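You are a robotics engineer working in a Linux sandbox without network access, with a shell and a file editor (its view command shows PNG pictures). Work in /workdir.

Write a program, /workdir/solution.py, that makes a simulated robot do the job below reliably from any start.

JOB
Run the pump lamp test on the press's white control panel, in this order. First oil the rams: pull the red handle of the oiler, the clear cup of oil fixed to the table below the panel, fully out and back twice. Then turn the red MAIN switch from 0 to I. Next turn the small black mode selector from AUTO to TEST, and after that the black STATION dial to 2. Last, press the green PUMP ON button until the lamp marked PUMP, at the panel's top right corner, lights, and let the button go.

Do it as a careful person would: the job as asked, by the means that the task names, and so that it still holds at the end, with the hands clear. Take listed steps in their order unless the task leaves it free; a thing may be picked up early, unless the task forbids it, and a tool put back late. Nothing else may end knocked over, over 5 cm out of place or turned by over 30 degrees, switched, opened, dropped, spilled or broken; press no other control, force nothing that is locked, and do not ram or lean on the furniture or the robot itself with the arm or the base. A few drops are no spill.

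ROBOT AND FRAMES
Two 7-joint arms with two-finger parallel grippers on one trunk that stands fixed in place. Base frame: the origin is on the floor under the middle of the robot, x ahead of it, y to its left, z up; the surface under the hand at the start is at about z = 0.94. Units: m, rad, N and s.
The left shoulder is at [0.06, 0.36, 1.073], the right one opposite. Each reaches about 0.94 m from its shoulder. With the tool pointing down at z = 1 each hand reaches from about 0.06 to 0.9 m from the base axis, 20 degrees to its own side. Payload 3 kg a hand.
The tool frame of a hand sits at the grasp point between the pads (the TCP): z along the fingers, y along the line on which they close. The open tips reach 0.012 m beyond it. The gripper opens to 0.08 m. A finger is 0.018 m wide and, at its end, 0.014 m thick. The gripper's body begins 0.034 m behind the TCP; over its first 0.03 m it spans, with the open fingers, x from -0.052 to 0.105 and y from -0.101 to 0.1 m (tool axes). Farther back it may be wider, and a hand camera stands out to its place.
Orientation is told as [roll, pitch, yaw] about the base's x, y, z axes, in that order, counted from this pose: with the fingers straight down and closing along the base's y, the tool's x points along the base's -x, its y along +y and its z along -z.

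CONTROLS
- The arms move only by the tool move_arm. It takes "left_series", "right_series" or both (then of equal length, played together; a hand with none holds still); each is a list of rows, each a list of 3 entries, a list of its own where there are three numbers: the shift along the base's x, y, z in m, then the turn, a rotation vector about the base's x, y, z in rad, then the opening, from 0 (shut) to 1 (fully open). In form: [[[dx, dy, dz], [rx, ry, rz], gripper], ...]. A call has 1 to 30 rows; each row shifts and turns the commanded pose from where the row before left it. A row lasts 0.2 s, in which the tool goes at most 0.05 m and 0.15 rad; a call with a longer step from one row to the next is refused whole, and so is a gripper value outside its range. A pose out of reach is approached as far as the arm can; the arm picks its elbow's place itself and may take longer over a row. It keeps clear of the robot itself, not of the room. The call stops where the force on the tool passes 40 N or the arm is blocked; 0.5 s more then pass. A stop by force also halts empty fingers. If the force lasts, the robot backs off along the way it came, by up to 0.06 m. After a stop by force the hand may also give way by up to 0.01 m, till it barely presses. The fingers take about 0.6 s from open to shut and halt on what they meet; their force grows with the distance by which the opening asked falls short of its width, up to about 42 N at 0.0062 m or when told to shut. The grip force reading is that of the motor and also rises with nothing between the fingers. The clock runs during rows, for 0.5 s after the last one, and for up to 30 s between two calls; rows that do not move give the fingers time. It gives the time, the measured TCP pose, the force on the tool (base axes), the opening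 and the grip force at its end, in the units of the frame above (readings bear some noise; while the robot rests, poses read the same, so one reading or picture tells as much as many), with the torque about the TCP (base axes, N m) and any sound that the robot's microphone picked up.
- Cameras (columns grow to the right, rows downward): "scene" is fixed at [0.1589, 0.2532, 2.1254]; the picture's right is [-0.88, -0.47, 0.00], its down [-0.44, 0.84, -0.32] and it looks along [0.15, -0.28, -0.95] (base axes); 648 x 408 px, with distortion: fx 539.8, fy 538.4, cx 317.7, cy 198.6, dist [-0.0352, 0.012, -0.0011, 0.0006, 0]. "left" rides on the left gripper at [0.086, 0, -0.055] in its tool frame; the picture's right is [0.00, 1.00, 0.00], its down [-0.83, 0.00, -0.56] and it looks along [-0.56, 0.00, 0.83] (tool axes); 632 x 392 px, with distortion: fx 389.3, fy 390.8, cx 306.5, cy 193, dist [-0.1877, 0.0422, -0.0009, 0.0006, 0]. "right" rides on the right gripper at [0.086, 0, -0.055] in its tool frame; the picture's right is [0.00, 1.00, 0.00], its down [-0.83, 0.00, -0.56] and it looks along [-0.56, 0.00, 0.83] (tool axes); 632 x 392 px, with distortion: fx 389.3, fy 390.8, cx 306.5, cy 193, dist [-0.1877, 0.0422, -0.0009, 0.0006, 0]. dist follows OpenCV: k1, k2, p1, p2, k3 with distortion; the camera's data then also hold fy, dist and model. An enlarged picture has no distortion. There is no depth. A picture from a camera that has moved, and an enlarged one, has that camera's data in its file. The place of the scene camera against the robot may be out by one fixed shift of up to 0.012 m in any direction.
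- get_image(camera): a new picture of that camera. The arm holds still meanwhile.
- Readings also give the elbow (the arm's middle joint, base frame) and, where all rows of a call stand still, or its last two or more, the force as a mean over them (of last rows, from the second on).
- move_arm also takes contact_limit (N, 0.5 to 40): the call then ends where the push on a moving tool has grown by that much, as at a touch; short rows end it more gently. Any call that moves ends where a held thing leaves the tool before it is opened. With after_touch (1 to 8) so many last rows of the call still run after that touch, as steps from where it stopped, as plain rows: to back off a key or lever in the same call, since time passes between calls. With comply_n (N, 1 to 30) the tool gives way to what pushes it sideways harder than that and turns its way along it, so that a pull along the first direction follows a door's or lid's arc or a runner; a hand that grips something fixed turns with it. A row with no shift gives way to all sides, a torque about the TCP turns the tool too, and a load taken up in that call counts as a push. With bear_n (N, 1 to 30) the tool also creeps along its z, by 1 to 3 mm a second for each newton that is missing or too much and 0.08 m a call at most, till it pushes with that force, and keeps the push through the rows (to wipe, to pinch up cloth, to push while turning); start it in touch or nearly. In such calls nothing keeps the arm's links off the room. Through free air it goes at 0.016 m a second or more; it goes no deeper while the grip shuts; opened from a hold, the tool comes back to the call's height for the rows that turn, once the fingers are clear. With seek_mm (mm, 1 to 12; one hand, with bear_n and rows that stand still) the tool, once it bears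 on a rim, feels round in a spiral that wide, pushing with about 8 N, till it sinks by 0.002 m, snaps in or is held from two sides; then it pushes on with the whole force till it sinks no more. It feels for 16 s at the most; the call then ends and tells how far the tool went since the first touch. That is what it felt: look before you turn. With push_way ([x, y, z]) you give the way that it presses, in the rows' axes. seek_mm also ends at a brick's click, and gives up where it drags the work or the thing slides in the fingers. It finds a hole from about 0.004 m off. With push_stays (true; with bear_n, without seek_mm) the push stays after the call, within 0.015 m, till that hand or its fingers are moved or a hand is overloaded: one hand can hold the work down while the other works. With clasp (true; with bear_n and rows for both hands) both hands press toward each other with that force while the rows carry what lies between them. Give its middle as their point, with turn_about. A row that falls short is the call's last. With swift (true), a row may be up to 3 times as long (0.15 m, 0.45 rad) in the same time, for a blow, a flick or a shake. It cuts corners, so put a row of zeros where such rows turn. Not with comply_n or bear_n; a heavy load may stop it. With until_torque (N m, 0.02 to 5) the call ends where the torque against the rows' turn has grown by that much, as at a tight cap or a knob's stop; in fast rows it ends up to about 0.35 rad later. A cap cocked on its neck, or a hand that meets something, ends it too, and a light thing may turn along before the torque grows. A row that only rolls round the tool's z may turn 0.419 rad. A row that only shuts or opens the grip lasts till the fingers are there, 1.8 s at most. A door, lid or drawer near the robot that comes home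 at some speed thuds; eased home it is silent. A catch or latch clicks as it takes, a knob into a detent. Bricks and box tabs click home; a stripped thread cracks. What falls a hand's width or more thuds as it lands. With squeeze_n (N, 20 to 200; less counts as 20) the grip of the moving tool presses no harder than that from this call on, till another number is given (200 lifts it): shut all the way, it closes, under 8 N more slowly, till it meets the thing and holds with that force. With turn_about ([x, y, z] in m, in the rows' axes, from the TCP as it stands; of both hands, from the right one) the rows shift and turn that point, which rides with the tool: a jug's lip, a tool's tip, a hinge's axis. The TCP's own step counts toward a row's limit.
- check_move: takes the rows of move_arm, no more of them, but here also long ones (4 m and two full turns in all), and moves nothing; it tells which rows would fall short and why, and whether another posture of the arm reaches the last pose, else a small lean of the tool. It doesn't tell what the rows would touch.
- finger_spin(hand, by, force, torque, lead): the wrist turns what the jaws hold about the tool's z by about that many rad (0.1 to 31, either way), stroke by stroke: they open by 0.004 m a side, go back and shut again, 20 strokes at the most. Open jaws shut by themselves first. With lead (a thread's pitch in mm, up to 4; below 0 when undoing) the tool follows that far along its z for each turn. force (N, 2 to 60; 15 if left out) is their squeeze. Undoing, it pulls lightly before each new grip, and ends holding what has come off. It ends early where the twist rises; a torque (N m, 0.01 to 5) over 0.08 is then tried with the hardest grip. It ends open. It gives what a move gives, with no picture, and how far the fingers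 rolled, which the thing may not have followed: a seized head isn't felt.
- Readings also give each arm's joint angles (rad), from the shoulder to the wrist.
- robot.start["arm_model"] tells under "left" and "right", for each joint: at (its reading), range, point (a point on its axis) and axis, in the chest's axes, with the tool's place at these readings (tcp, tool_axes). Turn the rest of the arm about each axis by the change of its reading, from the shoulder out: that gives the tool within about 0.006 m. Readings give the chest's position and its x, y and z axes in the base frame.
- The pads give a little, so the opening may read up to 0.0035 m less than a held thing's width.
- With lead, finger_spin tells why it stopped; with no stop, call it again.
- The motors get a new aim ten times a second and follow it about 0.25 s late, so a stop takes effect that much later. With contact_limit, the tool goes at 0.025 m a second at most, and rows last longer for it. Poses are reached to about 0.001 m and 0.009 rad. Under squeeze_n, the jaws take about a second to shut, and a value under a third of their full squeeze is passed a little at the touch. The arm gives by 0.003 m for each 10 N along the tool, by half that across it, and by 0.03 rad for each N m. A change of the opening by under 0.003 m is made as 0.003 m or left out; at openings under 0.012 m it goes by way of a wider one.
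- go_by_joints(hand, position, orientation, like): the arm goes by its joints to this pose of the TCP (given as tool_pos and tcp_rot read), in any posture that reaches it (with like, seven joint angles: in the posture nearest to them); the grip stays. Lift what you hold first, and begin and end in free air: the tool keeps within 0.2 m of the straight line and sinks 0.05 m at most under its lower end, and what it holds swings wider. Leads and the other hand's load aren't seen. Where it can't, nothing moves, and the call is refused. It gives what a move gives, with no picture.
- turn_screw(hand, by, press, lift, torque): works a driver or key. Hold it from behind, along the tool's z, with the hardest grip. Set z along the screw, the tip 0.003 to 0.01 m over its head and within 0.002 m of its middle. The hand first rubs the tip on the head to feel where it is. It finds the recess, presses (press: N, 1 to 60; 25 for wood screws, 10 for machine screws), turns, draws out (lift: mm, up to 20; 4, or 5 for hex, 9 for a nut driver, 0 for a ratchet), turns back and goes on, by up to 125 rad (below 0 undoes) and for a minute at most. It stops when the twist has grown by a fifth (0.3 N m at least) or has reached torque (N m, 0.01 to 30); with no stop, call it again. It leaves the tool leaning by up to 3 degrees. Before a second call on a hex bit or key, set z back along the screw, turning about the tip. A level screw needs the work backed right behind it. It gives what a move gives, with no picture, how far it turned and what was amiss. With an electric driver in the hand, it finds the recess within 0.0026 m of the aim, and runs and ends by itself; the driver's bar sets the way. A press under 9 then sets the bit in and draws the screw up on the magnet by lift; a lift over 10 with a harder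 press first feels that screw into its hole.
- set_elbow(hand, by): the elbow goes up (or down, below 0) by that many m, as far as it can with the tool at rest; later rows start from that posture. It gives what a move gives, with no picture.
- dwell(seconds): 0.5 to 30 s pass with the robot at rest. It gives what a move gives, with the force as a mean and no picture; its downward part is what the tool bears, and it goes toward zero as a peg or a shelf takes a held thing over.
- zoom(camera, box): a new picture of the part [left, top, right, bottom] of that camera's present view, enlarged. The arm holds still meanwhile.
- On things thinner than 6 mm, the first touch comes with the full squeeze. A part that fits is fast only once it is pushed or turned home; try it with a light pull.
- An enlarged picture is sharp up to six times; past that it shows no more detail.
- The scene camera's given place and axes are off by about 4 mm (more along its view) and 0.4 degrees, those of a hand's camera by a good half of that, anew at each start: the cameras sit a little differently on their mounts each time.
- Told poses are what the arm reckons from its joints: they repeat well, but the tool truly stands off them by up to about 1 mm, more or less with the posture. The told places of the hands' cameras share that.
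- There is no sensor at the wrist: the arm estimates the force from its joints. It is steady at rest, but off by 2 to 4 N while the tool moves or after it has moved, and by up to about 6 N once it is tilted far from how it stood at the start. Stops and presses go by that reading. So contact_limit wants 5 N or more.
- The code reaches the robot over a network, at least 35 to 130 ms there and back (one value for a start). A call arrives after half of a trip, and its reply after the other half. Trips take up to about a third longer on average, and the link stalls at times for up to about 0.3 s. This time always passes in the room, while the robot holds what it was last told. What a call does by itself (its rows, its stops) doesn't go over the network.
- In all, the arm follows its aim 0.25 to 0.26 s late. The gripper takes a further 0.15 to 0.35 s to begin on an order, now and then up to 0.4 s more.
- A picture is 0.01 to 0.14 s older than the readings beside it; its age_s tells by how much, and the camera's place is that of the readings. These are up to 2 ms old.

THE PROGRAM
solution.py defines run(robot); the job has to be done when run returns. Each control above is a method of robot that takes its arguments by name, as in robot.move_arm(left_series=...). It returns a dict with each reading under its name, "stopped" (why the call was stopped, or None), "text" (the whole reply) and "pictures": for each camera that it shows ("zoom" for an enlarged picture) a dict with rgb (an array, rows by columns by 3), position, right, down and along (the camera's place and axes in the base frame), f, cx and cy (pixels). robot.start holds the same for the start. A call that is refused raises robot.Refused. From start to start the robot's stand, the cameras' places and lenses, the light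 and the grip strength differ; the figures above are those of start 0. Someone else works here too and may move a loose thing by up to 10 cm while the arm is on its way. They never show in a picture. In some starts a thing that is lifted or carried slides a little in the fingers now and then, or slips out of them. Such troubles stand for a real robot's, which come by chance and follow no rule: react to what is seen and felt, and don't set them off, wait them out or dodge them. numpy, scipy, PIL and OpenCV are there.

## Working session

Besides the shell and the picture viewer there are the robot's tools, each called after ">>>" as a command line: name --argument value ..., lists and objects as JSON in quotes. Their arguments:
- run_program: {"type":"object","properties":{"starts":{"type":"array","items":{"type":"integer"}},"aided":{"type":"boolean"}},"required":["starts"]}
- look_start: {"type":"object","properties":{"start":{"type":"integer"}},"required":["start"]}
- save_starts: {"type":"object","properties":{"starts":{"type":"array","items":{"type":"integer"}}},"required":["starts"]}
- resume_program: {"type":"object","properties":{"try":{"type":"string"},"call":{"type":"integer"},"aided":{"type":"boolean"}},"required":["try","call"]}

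Start 0 reads:
clock: 0.0
left_tool_pos: [0.573, 0.3592, 1.1656]
left_tcp_rot: [0.0, 0.002, 0.0]
left_wrist_force: [0.0, 0.0, 0.0]
left_wrist_torque: [0.0, 0.0, 0.0]
left_gripper_width: 0.08
left_grip_force: 0.1
left_joint angles: [0.009, -0.154, -0.007, 1.998, -0.002, 1.297, 0.002]
left_elbow: [0.0929, 0.3599, 1.3979]
right_tool_pos: [0.3167, -0.1121, 1.4547]
right_tcp_rot: [0.0, 0.0, 0.0]
right_wrist_force: [0.0, 0.0, 0.0]
right_wrist_torque: [0.0, 0.0, 0.0]
right_gripper_width: 0.08
right_grip_force: 0.0
right_joint angles: [0.717, -0.326, 0.033, 1.374, 0.012, 2.093, 0.756]
right_elbow: [0.041, -0.3729, 1.399]
chest position: [0.0001, 0.0001, 1.073]
chest axes: [[1.0, 0.0, 0.0], [0.0, 1.0, 0.0], [0.0, 0.0, 1.0]]
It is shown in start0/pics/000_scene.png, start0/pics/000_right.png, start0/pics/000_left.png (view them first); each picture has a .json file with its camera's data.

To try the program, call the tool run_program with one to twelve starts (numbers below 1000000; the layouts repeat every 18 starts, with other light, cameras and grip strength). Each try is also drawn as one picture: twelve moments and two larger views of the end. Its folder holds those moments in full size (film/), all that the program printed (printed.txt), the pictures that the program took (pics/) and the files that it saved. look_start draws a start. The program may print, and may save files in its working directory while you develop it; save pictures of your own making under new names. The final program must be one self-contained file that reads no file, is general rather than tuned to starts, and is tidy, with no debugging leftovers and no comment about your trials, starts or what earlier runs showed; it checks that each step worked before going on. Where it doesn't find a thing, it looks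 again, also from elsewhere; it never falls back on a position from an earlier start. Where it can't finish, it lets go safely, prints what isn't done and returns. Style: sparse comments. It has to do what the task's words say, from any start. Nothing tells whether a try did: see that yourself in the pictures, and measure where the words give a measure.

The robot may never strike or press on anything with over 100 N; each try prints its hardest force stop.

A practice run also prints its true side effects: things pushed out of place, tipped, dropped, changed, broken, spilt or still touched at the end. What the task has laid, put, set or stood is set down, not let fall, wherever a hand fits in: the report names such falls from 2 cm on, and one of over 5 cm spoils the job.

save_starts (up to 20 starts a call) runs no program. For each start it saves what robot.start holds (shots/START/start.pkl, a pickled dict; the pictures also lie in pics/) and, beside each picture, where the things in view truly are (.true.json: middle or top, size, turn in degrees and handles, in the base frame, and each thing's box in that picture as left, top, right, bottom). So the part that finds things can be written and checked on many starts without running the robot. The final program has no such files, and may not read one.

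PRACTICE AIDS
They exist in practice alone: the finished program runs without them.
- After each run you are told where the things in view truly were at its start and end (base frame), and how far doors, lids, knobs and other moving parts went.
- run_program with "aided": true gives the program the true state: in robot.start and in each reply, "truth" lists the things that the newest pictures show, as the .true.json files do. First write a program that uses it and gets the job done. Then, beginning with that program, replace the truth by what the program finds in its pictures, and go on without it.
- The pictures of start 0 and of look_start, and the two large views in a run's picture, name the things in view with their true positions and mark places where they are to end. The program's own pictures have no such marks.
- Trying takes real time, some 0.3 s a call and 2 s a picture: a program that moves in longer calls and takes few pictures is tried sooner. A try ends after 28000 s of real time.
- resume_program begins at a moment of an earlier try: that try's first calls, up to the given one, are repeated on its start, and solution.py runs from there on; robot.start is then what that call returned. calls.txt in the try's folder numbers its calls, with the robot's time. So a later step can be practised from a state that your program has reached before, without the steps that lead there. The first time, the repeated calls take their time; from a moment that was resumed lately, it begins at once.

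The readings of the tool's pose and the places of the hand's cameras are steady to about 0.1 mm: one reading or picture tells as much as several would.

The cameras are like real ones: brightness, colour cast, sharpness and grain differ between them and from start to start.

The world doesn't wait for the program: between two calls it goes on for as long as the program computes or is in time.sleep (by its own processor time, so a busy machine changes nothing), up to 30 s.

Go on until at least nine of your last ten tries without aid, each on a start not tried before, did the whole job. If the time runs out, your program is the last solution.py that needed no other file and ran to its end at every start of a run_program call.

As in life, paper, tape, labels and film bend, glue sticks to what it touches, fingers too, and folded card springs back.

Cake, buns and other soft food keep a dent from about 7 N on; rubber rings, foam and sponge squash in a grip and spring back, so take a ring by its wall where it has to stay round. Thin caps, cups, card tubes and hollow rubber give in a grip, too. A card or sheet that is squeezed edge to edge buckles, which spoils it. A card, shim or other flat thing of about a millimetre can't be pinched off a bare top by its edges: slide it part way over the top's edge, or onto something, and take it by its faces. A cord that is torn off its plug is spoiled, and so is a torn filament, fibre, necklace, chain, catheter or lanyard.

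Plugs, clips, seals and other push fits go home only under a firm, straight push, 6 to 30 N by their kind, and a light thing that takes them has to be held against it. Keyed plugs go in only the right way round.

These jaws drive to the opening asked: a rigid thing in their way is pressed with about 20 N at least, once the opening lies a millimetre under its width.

```bash
cd /workdir; ls -la . start0 start0/pics; cat start0/pics/*.json; nproc; python3 -c "import cv2,scipy,numpy;print(cv2.__version__,scipy.__version__,numpy.__version__)"
```

```text
.:
total 16
drwxr-xr-x  4 agent agent 4096 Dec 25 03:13 .
drwxr-xr-x 22 root  root  4096 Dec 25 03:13 ..
drwxr-xr-x  2 agent agent 4096 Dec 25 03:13 pics
drwxr-xr-x  3 agent agent 4096 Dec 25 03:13 start0

start0:
total 12
drwxr-xr-x 3 agent agent 4096 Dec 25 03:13 .
drwxr-xr-x 4 agent agent 4096 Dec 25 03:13 ..
drwxr-xr-x 2 agent agent 4096 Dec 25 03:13 pics

start0/pics:
total 996
drwxr-xr-x 2 agent agent   4096 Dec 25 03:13 .
drwxr-xr-x 3 agent agent   4096 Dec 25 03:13 ..
-rw-r--r-- 1 agent agent    274 Jan  1  1970 000_left.json
-rw-r--r-- 1 agent agent 281475 Jan  1  1970 000_left.png
-rw-r--r-- 1 agent agent    276 Jan  1  1970 000_right.json
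-rw-r--r-- 1 agent agent 372525 Jan  1  1970 000_right.png
-rw-r--r-- 1 agent agent    277 Jan  1  1970 000_scene.json
-rw-r--r-- 1 agent agent 340328 Jan  1  1970 000_scene.png
{"position": [0.4871, 0.359, 1.2198], "right": [-0.0003, 1.0, -0.0001], "down": [0.8274, 0.0004, 0.5616], "along": [0.5616, 0.0001, -0.8274], "f": 389.3, "cx": 306.5, "cy": 193.0, "fy": 390.8, "dist": [-0.1877, 0.0422, -0.0009, 0.0006, 0], "model": "radial", "age_s": 0.015}{"position": [0.2308, -0.1123, 1.5088], "right": [-0.0007, 1.0, -0.0004], "down": [0.8264, 0.0008, 0.5631], "along": [0.5631, 0.0001, -0.8264], "f": 389.3, "cx": 306.5, "cy": 193.0, "fy": 390.8, "dist": [-0.1877, 0.0422, -0.0009, 0.0006, 0], "model": "radial", "age_s": 0.017}{"position": [0.1589, 0.2532, 2.1254], "right": [-0.8844, -0.4668, 0.0], "down": [-0.4421, 0.8376, -0.3208], "along": [0.1498, -0.2837, -0.9471], "f": 539.8, "cx": 317.7, "cy": 198.6, "fy": 538.4, "dist": [-0.0352, 0.012, -0.0011, 0.0006, 0], "model": "radial", "age_s": 0.082}2
4.12.0 1.16.1 2.3.5
```

View /workdir/start0/pics/000_scene.png

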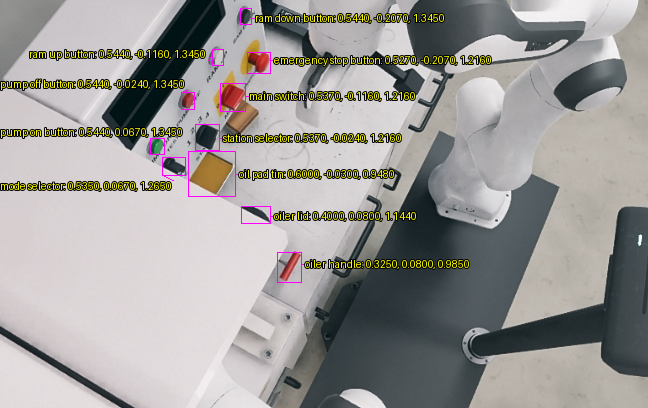

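View /workdir/start0/pics/000_right.png

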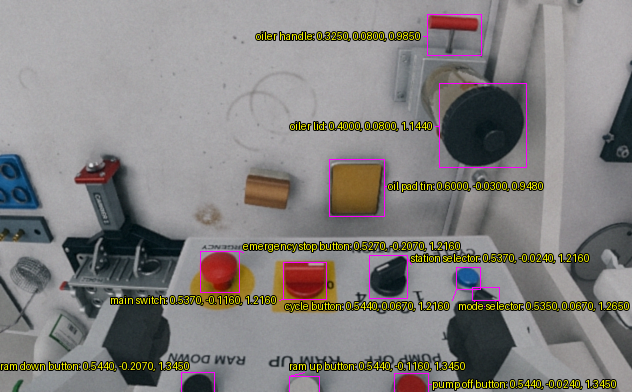

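View /workdir/start0/pics/000_left.png

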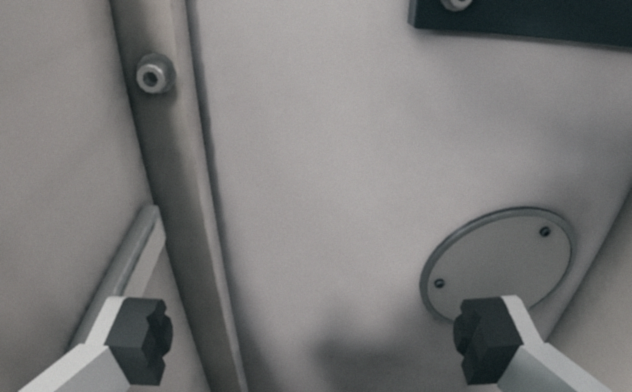

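>>> save_starts --starts '[0,1,2,3,4,5,6,7,8,9,10,11,12,13,14,15,16,17]'

```text
shots/0: start.pkl, pics/000_scene.true.json, pics/000_right.true.json, pics/000_left.true.json
shots/1: start.pkl, pics/000_scene.true.json, pics/000_right.true.json, pics/000_left.true.json
shots/2: start.pkl, pics/000_scene.true.json, pics/000_right.true.json, pics/000_left.true.json
shots/3: start.pkl, pics/000_scene.true.json, pics/000_right.true.json, pics/000_left.true.json
shots/4: start.pkl, pics/000_scene.true.json, pics/000_right.true.json, pics/000_left.true.json
shots/5: start.pkl, pics/000_scene.true.json, pics/000_right.true.json, pics/000_left.true.json
shots/6: start.pkl, pics/000_scene.true.json, pics/000_right.true.json, pics/000_left.true.json
shots/7: start.pkl, pics/000_scene.true.json, pics/000_right.true.json, pics/000_left.true.json
shots/8: start.pkl, pics/000_scene.true.json, pics/000_right.true.json, pics/000_left.true.json
shots/9: start.pkl, pics/000_scene.true.json, pics/000_right.true.json, pics/000_left.true.json
shots/10: start.pkl, pics/000_scene.true.json, pics/000_right.true.json, pics/000_left.true.json
shots/11: start.pkl, pics/000_scene.true.json, pics/000_right.true.json, pics/000_left.true.json
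shots/12: start.pkl, pics/000_scene.true.json, pics/000_right.true.json, pics/000_left.true.json
shots/13: start.pkl, pics/000_scene.true.json, pics/000_right.true.json, pics/000_left.true.json
shots/14: start.pkl, pics/000_scene.true.json, pics/000_right.true.json, pics/000_left.true.json
shots/15: start.pkl, pics/000_scene.true.json, pics/000_right.true.json, pics/000_left.true.json
shots/16: start.pkl, pics/000_scene.true.json, pics/000_right.true.json, pics/000_left.true.json
shots/17: start.pkl, pics/000_scene.true.json, pics/000_right.true.json, pics/000_left.true.json
```

>>> look_start --start 1

```text
clock: 0.0
left_tool_pos: [0.6945, 0.3598, 1.1664]
left_tcp_rot: [0.0, 0.0, 0.0]
left_wrist_force: [0.0, 0.0, 0.0]
left_wrist_torque: [0.0, 0.0, 0.0]
left_gripper_width: 0.08
left_grip_force: 0.1
left_joint angles: [-0.009, 0.236, 0.01, 1.517, -0.002, 1.391, 0.0]
left_elbow: [0.2141, 0.3599, 1.3611]
right_tool_pos: [0.3083, -0.1338, 1.4548]
right_tcp_rot: [0.0, 0.0, 0.0]
right_wrist_force: [0.0, 0.0, 0.0]
right_wrist_torque: [0.0, 0.0, 0.0]
right_gripper_width: 0.08
right_grip_force: 0.0
right_joint angles: [0.531, -0.389, 0.127, 1.426, 0.056, 2.101, 0.675]
right_elbow: [0.0169, -0.3729, 1.3962]
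chest position: [-0.0001, -0.0, 1.073]
chest axes: [[1.0, 0.0, 0.0], [0.0, 1.0, 0.0], [0.0, 0.0, 1.0]]
pictures: runs/002_start1/pics/000_scene.png, runs/002_start1/pics/000_right.png, runs/002_start1/pics/000_left.png
```

```bash
cd /workdir; ls shots/0 shots/0/pics; cat shots/0/pics/000_right.true.json; echo; cat shots/0/pics/000_scene.true.json; echo; cat shots/0/pics/000_left.true.json; python3 -c "
import pickle
d=pickle.load(open('shots/0/start.pkl','rb'))
for k,v in d.items():
    if k!='pictures': print(k,v)
for k,v in d['pictures'].items(): print(k,{a:(b if a!='rgb' else b.shape) for a,b in v.items()})
"
```

```text
shots/0:
pics
start.pkl

shots/0/pics:
000_left.json
000_left.png
000_left.true.json
000_right.json
000_right.png
000_right.true.json
000_scene.json
000_scene.png
000_scene.true.json
{"time_s": 0.0, "things": [{"name": "oiler handle", "centre": [0.325, 0.08, 0.985], "handles": [[0.315, 0.08, 0.985]], "moves": "slides", "axis": [-1.0, 0.0, 0.0], "now": -0.0, "shut_open": [0.0, 0.035], "box": [427, 14, 481, 55]}, {"name": "main switch", "centre": [0.537, -0.116, 1.216], "handles": [[0.528, -0.116, 1.216]], "moves": "turns", "axis": [1.0, 0.0, 0.0], "pivot": [0.55, -0.116, 1.216], "now": -90.0, "shut_open": [-90.0, 0.0], "box": [283, 262, 326, 299]}, {"name": "mode selector", "centre": [0.535, 0.067, 1.265], "handles": [[0.528, 0.067, 1.265]], "moves": "turns", "axis": [1.0, 0.0, 0.0], "pivot": [0.55, 0.067, 1.265], "now": -40.0, "shut_open": [-40.0, 40.0], "box": [472, 287, 499, 300]}, {"name": "station selector", "centre": [0.537, -0.024, 1.216], "handles": [[0.528, -0.024, 1.216]], "moves": "turns", "axis": [1.0, 0.0, 0.0], "pivot": [0.55, -0.024, 1.216], "now": 60.0, "shut_open": [-60.0, 60.0], "box": [369, 255, 407, 298]}, {"name": "pump on button",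 "centre": [0.544, 0.067, 1.345], "handles": [[0.538, 0.067, 1.345]], "moves": "slides", "axis": [1.0, 0.0, 0.0], "now": -0.0, "shut_open": [0.0, 0.005]}, {"name": "ram up button", "centre": [0.544, -0.116, 1.345], "handles": [[0.538, -0.116, 1.345]], "moves": "slides", "axis": [1.0, 0.0, 0.0], "now": -0.0, "shut_open": [0.0, 0.005], "box": [289, 376, 319, 407]}, {"name": "pump off button", "centre": [0.544, -0.024, 1.345], "handles": [[0.538, -0.024, 1.345]], "moves": "slides", "axis": [1.0, 0.0, 0.0], "now": -0.0, "shut_open": [0.0, 0.005], "box": [394, 373, 428, 406]}, {"name": "ram down button", "centre": [0.544, -0.207, 1.345], "handles": [[0.538, -0.207, 1.345]], "moves": "slides", "axis": [1.0, 0.0, 0.0], "now": -0.0, "shut_open": [0.0, 0.005], "box": [181, 372, 214, 405]}, {"name": "cycle button", "centre": [0.544, 0.067, 1.216], "handles": [[0.538, 0.067, 1.216]], "moves": "slides", "axis": [1.0, 0.0, 0.0], "now": -0.0, "shut_open": [0.0, 0.005], "box": [456, 267, 480, 289]}, {"name": "oiler lid", "centre": [0.4, 0.08, 1.144], "size": [0.091, 0.091, 0.04], "yaw": 0.0, "tilt": 0, "foot_top_z": [1.124, 1.164], "box": [439, 83, 526, 167]}, {"name": "emergency stop button", "centre": [0.527, -0.207, 1.216], "handles": [[0.522, -0.207, 1.216]], "moves": "slides", "axis": [1.0, 0.0, 0.0], "now": 0.0, "shut_open": [0.0, 0.008], "box": [200, 251, 239, 292]}, {"name": "oil pad tin", "centre": [0.6, -0.03, 0.948], "size": [0.11, 0.09, 0.016], "yaw": 0.0, "tilt": 0, "foot_top_z": [0.94, 0.956], "box": [329, 159, 384, 216]}]}
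{"time_s": 0.0, "things": [{"name": "oiler handle", "centre": [0.325, 0.08, 0.985], "handles": [[0.315, 0.08, 0.985]], "moves": "slides", "axis": [-1.0, 0.0, 0.0], "now": -0.0, "shut_open": [0.0, 0.035], "box": [277, 252, 301, 282]}, {"name": "main switch", "centre": [0.537, -0.116, 1.216], "handles": [[0.528, -0.116, 1.216]], "moves": "turns", "axis": [1.0, 0.0, 0.0], "pivot": [0.55, -0.116, 1.216], "now": -90.0, "shut_open": [-90.0, 0.0], "box": [220, 83, 245, 111]}, {"name": "mode selector", "centre": [0.535, 0.067, 1.265], "handles": [[0.528, 0.067, 1.265]], "moves": "turns", "axis": [1.0, 0.0, 0.0], "pivot": [0.55, 0.067, 1.265], "now": -40.0, "shut_open": [-40.0, 40.0], "box": [162, 157, 185, 175]}, {"name": "station selector", "centre": [0.537, -0.024, 1.216], "handles": [[0.528, -0.024, 1.216]], "moves": "turns", "axis": [1.0, 0.0, 0.0], "pivot": [0.55, -0.024, 1.216], "now": 60.0, "shut_open": [-60.0, 60.0], "box": [195, 124, 219, 150]}, {"name": "pump on button", "centre": [0.544, 0.067, 1.345], "handles": [[0.538, 0.067, 1.345]], "moves": "slides", "axis": [1.0, 0.0, 0.0], "now": -0.0, "shut_open": [0.0, 0.005], "box": [150, 138, 164, 154]}, {"name": "ram up button", "centre": [0.544, -0.116, 1.345], "handles": [[0.538, -0.116, 1.345]], "moves": "slides", "axis": [1.0, 0.0, 0.0], "now": -0.0, "shut_open": [0.0, 0.005], "box": [212, 49, 223, 65]}, {"name": "pump off button", "centre": [0.544, -0.024, 1.345], "handles": [[0.538, -0.024, 1.345]], "moves": "slides", "axis": [1.0, 0.0, 0.0], "now": -0.0, "shut_open": [0.0, 0.005], "box": [181, 92, 194, 109]}, {"name": "ram down button", "centre": [0.544, -0.207, 1.345], "handles": [[0.538, -0.207, 1.345]], "moves": "slides", "axis": [1.0, 0.0, 0.0], "now": -0.0, "shut_open": [0.0, 0.005], "box": [240, 8, 251, 24]},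 {"name": "cycle button", "centre": [0.544, 0.067, 1.216], "handles": [[0.538, 0.067, 1.216]], "moves": "slides", "axis": [1.0, 0.0, 0.0], "now": -0.0, "shut_open": [0.0, 0.005]}, {"name": "oiler lid", "centre": [0.4, 0.08, 1.144], "size": [0.091, 0.091, 0.04], "yaw": 0.0, "tilt": 0, "foot_top_z": [1.124, 1.164], "box": [241, 206, 270, 223]}, {"name": "emergency stop button", "centre": [0.527, -0.207, 1.216], "handles": [[0.522, -0.207, 1.216]], "moves": "slides", "axis": [1.0, 0.0, 0.0], "now": 0.0, "shut_open": [0.0, 0.008], "box": [247, 52, 270, 73]}, {"name": "oil pad tin", "centre": [0.6, -0.03, 0.948], "size": [0.11, 0.09, 0.016], "yaw": 0.0, "tilt": 0, "foot_top_z": [0.94, 0.956], "box": [188, 151, 235, 196]}]}
{"time_s": 0.0, "things": [{"name": "oiler handle", "centre": [0.325, 0.08, 0.985], "handles": [[0.315, 0.08, 0.985]], "moves": "slides", "axis": [-1.0, 0.0, 0.0], "now": -0.0, "shut_open": [0.0, 0.035]}, {"name": "main switch", "centre": [0.537, -0.116, 1.216], "handles": [[0.528, -0.116, 1.216]], "moves": "turns", "axis": [1.0, 0.0, 0.0], "pivot": [0.55, -0.116, 1.216], "now": -90.0, "shut_open": [-90.0, 0.0]}, {"name": "mode selector", "centre": [0.535, 0.067, 1.265], "handles": [[0.528, 0.067, 1.265]], "moves": "turns", "axis": [1.0, 0.0, 0.0], "pivot": [0.55, 0.067, 1.265], "now": -40.0, "shut_open": [-40.0, 40.0]}, {"name": "station selector", "centre": [0.537, -0.024, 1.216], "handles": [[0.528, -0.024, 1.216]], "moves": "turns", "axis": [1.0, 0.0, 0.0], "pivot": [0.55, -0.024, 1.216], "now": 60.0, "shut_open": [-60.0, 60.0]}, {"name": "pump on button", "centre": [0.544, 0.067, 1.345], "handles": [[0.538, 0.067, 1.345]], "moves": "slides", "axis": [1.0, 0.0, 0.0], "now": -0.0, "shut_open": [0.0, 0.005]}, {"name": "ram up button", "centre": [0.544, -0.116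, 1.345], "handles": [[0.538, -0.116, 1.345]], "moves": "slides", "axis": [1.0, 0.0, 0.0], "now": -0.0, "shut_open": [0.0, 0.005]}, {"name": "pump off button", "centre": [0.544, -0.024, 1.345], "handles": [[0.538, -0.024, 1.345]], "moves": "slides", "axis": [1.0, 0.0, 0.0], "now": -0.0, "shut_open": [0.0, 0.005]}, {"name": "ram down button", "centre": [0.544, -0.207, 1.345], "handles": [[0.538, -0.207, 1.345]], "moves": "slides", "axis": [1.0, 0.0, 0.0], "now": -0.0, "shut_open": [0.0, 0.005]}, {"name": "cycle button", "centre": [0.544, 0.067, 1.216], "handles": [[0.538, 0.067, 1.216]], "moves": "slides", "axis": [1.0, 0.0, 0.0], "now": -0.0, "shut_open": [0.0, 0.005]}, {"name": "oiler lid", "centre": [0.4, 0.08, 1.144], "size": [0.091, 0.091, 0.04], "yaw": 0.0, "tilt": 0, "foot_top_z": [1.124, 1.164]}, {"name": "emergency stop button", "centre": [0.527, -0.207, 1.216], "handles": [[0.522, -0.207, 1.216]], "moves": "slides", "axis": [1.0, 0.0, 0.0], "now": 0.0, "shut_open": [0.0, 0.008]}, {"name": "oil pad tin", "centre": [0.6, -0.03, 0.948], "size": [0.11, 0.09, 0.016], "yaw": 0.0, "tilt": 0, "foot_top_z": [0.94, 0.956]}]}stopped None
text clock: 0.0
left_tool_pos: [0.573, 0.3592, 1.1656]
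left_tcp_rot: [0.0, 0.002, 0.0]
left_wrist_force: [0.0, 0.0, 0.0]
left_wrist_torque: [0.0, 0.0, 0.0]
left_gripper_width: 0.08
left_grip_force: 0.1
left_joint angles: [0.009, -0.154, -0.007, 1.998, -0.002, 1.297, 0.002]
left_elbow: [0.0929, 0.3599, 1.3979]
right_tool_pos: [0.3167, -0.1121, 1.4547]
right_tcp_rot: [0.0, 0.0, 0.0]
right_wrist_force: [0.0, 0.0, 0.0]
right_wrist_torque: [0.0, 0.0, 0.0]
right_gripper_width: 0.08
right_grip_force: 0.0
right_joint angles: [0.717, -0.326, 0.033, 1.374, 0.012, 2.093, 0.756]
right_elbow: [0.041, -0.3729, 1.399]
chest position: [0.0001, 0.0001, 1.073]
chest axes: [[1.0, 0.0, 0.0], [0.0, 1.0, 0.0], [0.0, 0.0, 1.0]]
clock 0.0
left_tool_pos [0.573, 0.3592, 1.1656]
left_tcp_rot [0.0, 0.002, 0.0]
left_wrist_force [0.0, 0.0, 0.0]
left_wrist_torque [0.0, 0.0, 0.0]
left_gripper_width 0.08
left_grip_force 0.1
left_joint angles [0.009, -0.154, -0.007, 1.998, -0.002, 1.297, 0.002]
left_elbow [0.0929, 0.3599, 1.3979]
right_tool_pos [0.3167, -0.1121, 1.4547]
right_tcp_rot [0.0, 0.0, 0.0]
right_wrist_force [0.0, 0.0, 0.0]
right_wrist_torque [0.0, 0.0, 0.0]
right_gripper_width 0.08
right_grip_force 0.0
right_joint angles [0.717, -0.326, 0.033, 1.374, 0.012, 2.093, 0.756]
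right_elbow [0.041, -0.3729, 1.399]
chest position [0.0001, 0.0001, 1.073]
chest axes [[1.0, 0.0, 0.0], [0.0, 1.0, 0.0], [0.0, 0.0, 1.0]]
arm_model {'left': {'at': [0.0089, -0.15307, -0.00698, 1.99927, -0.00122, 1.29713, 0.00192], 'range': [[-2.86234, 2.86234], [-1.72788, 1.72788], [-2.86234, 2.86234], [0.10472, 3.03687], [-2.86234, 2.86234], [-0.57596, 3.12414], [-3.64774, 2.07694]], 'point': [[0.06, 0.36, 0.0], [0.06, 0.36, 0.0], [0.0118, 0.3604, 0.3123], [0.0933, 0.3603, 0.3249], [0.4853, 0.3595, 0.2999], [0.4853, 0.3595, 0.2999], [0.5731, 0.3593, 0.1927]], 'axis': [[0.0, 0.0, -1.0], [0.0089, 1.0, 0.0], [0.1525, -0.0014, -0.9883], [0.002, 1.0, -0.0011], [-0.9623, 0.0022, 0.2719], [0.0024, 1.0, 0.0002], [0.0017, -0.0002, 1.0]], 'slides': [False, False, False, False, False, False, False], 'tcp': [0.573, 0.3593, 0.0927], 'tool_axes': [[-1.0, 0.0005, 0.0017], [0.0005, 1.0, 0.0002], [-0.0017, 0.0002, -1.0]]}, 'right': {'at': [0.71716, -0.3262, 0.03334, 1.37445, 0.01204, 2.093, 0.75485], 'range': [[-2.86234, 2.86234], [-1.72788, 1.72788], [-2.86234, 2.86234], [0.10472, 3.03687], [-2.86234, 2.86234], [-0.57596, 3.12414], [-3.64774, 2.07694]], 'point': [[0.06, -0.36, 0.0], [0.06, -0.36, 0.0], [-0.0163, -0.4265, 0.2993], [0.0408, -0.3731, 0.3258], [0.2525, -0.1726, 0.5888], [0.2525, -0.1726, 0.5888], [0.3166, -0.1123, 0.4818]], 'axis': [[0.0, 0.0, 1.0], [-0.6572, 0.7537, 0.0], [-0.2415, -0.2106, 0.9473], [-0.6806, 0.7326, -0.0107], [0.6313, 0.5937, 0.4989], [-0.685, 0.7285, -0.0002], [0.0002, -0.0001, -1.0]], 'slides': [False, False, False, False, False, False, False], 'tcp': [0.3166, -0.1123, 0.3818], 'tool_axes': [[-1.0, 0.0003, -0.0002], [0.0003, 1.0, -0.0001], [0.0002, -0.0001, -1.0]]}}
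scene {'position': array([0.1589, 0.2532, 2.1254]), 'right': array([-0.8844, -0.4668,  0.    ]), 'down': array([-0.4421,  0.8376, -0.3208]), 'along': array([ 0.1498, -0.2837, -0.9471]), 'f': 539.8, 'cx': 317.7, 'cy': 198.6, 'fy': 538.4, 'dist': array([-0.0352,  0.012 , -0.0011,  0.0006,  0.    ]), 'model': 'radial', 'age_s': 0.082, 'rgb': (408, 648, 3)}
right {'position': array([ 0.2308, -0.1123,  1.5088]), 'right': array([-7.e-04,  1.e+00, -4.e-04]), 'down': array([8.264e-01, 8.000e-04, 5.631e-01]), 'along': array([ 5.631e-01,  1.000e-04, -8.264e-01]), 'f': 389.3, 'cx': 306.5, 'cy': 193.0, 'fy': 390.8, 'dist': array([-0.1877,  0.0422, -0.0009,  0.0006,  0.    ]), 'model': 'radial', 'age_s': 0.017, 'rgb': (392, 632, 3)}
left {'position': array([0.4871, 0.359 , 1.2198]), 'right': array([-3.e-04,  1.e+00, -1.e-04]), 'down': array([8.274e-01, 4.000e-04, 5.616e-01]), 'along': array([ 5.616e-01,  1.000e-04, -8.274e-01]), 'f': 389.3, 'cx': 306.5, 'cy': 193.0, 'fy': 390.8, 'dist': array([-0.1877,  0.0422, -0.0009,  0.0006,  0.    ]), 'model': 'radial', 'age_s': 0.015, 'rgb': (392, 632, 3)}
```

```bash
cd /workdir; mkdir -p tmp; cat > tmp/mont.py <<'E'
import pickle,cv2,numpy as np
for cam in ['right','scene','left']:
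    ims=[]
    for s in range(18):
        d=pickle.load(open(f'shots/{s}/start.pkl','rb'))
        im=cv2.resize(d['pictures'][cam]['rgb'][...,::-1],(480,300),interpolation=cv2.INTER_AREA)
        cv2.putText(im,str(s),(5,20),0,0.7,(0,255,255),2)
        ims.append(im)
    ims+= [ims[0]*0]*2
    cv2.imwrite(f'tmp/m_{cam}.png',np.vstack([np.hstack(ims[i:i+4]) for i in range(0,20,4)]))
E
python3 tmp/mont.py
```

```text
(no output)
```

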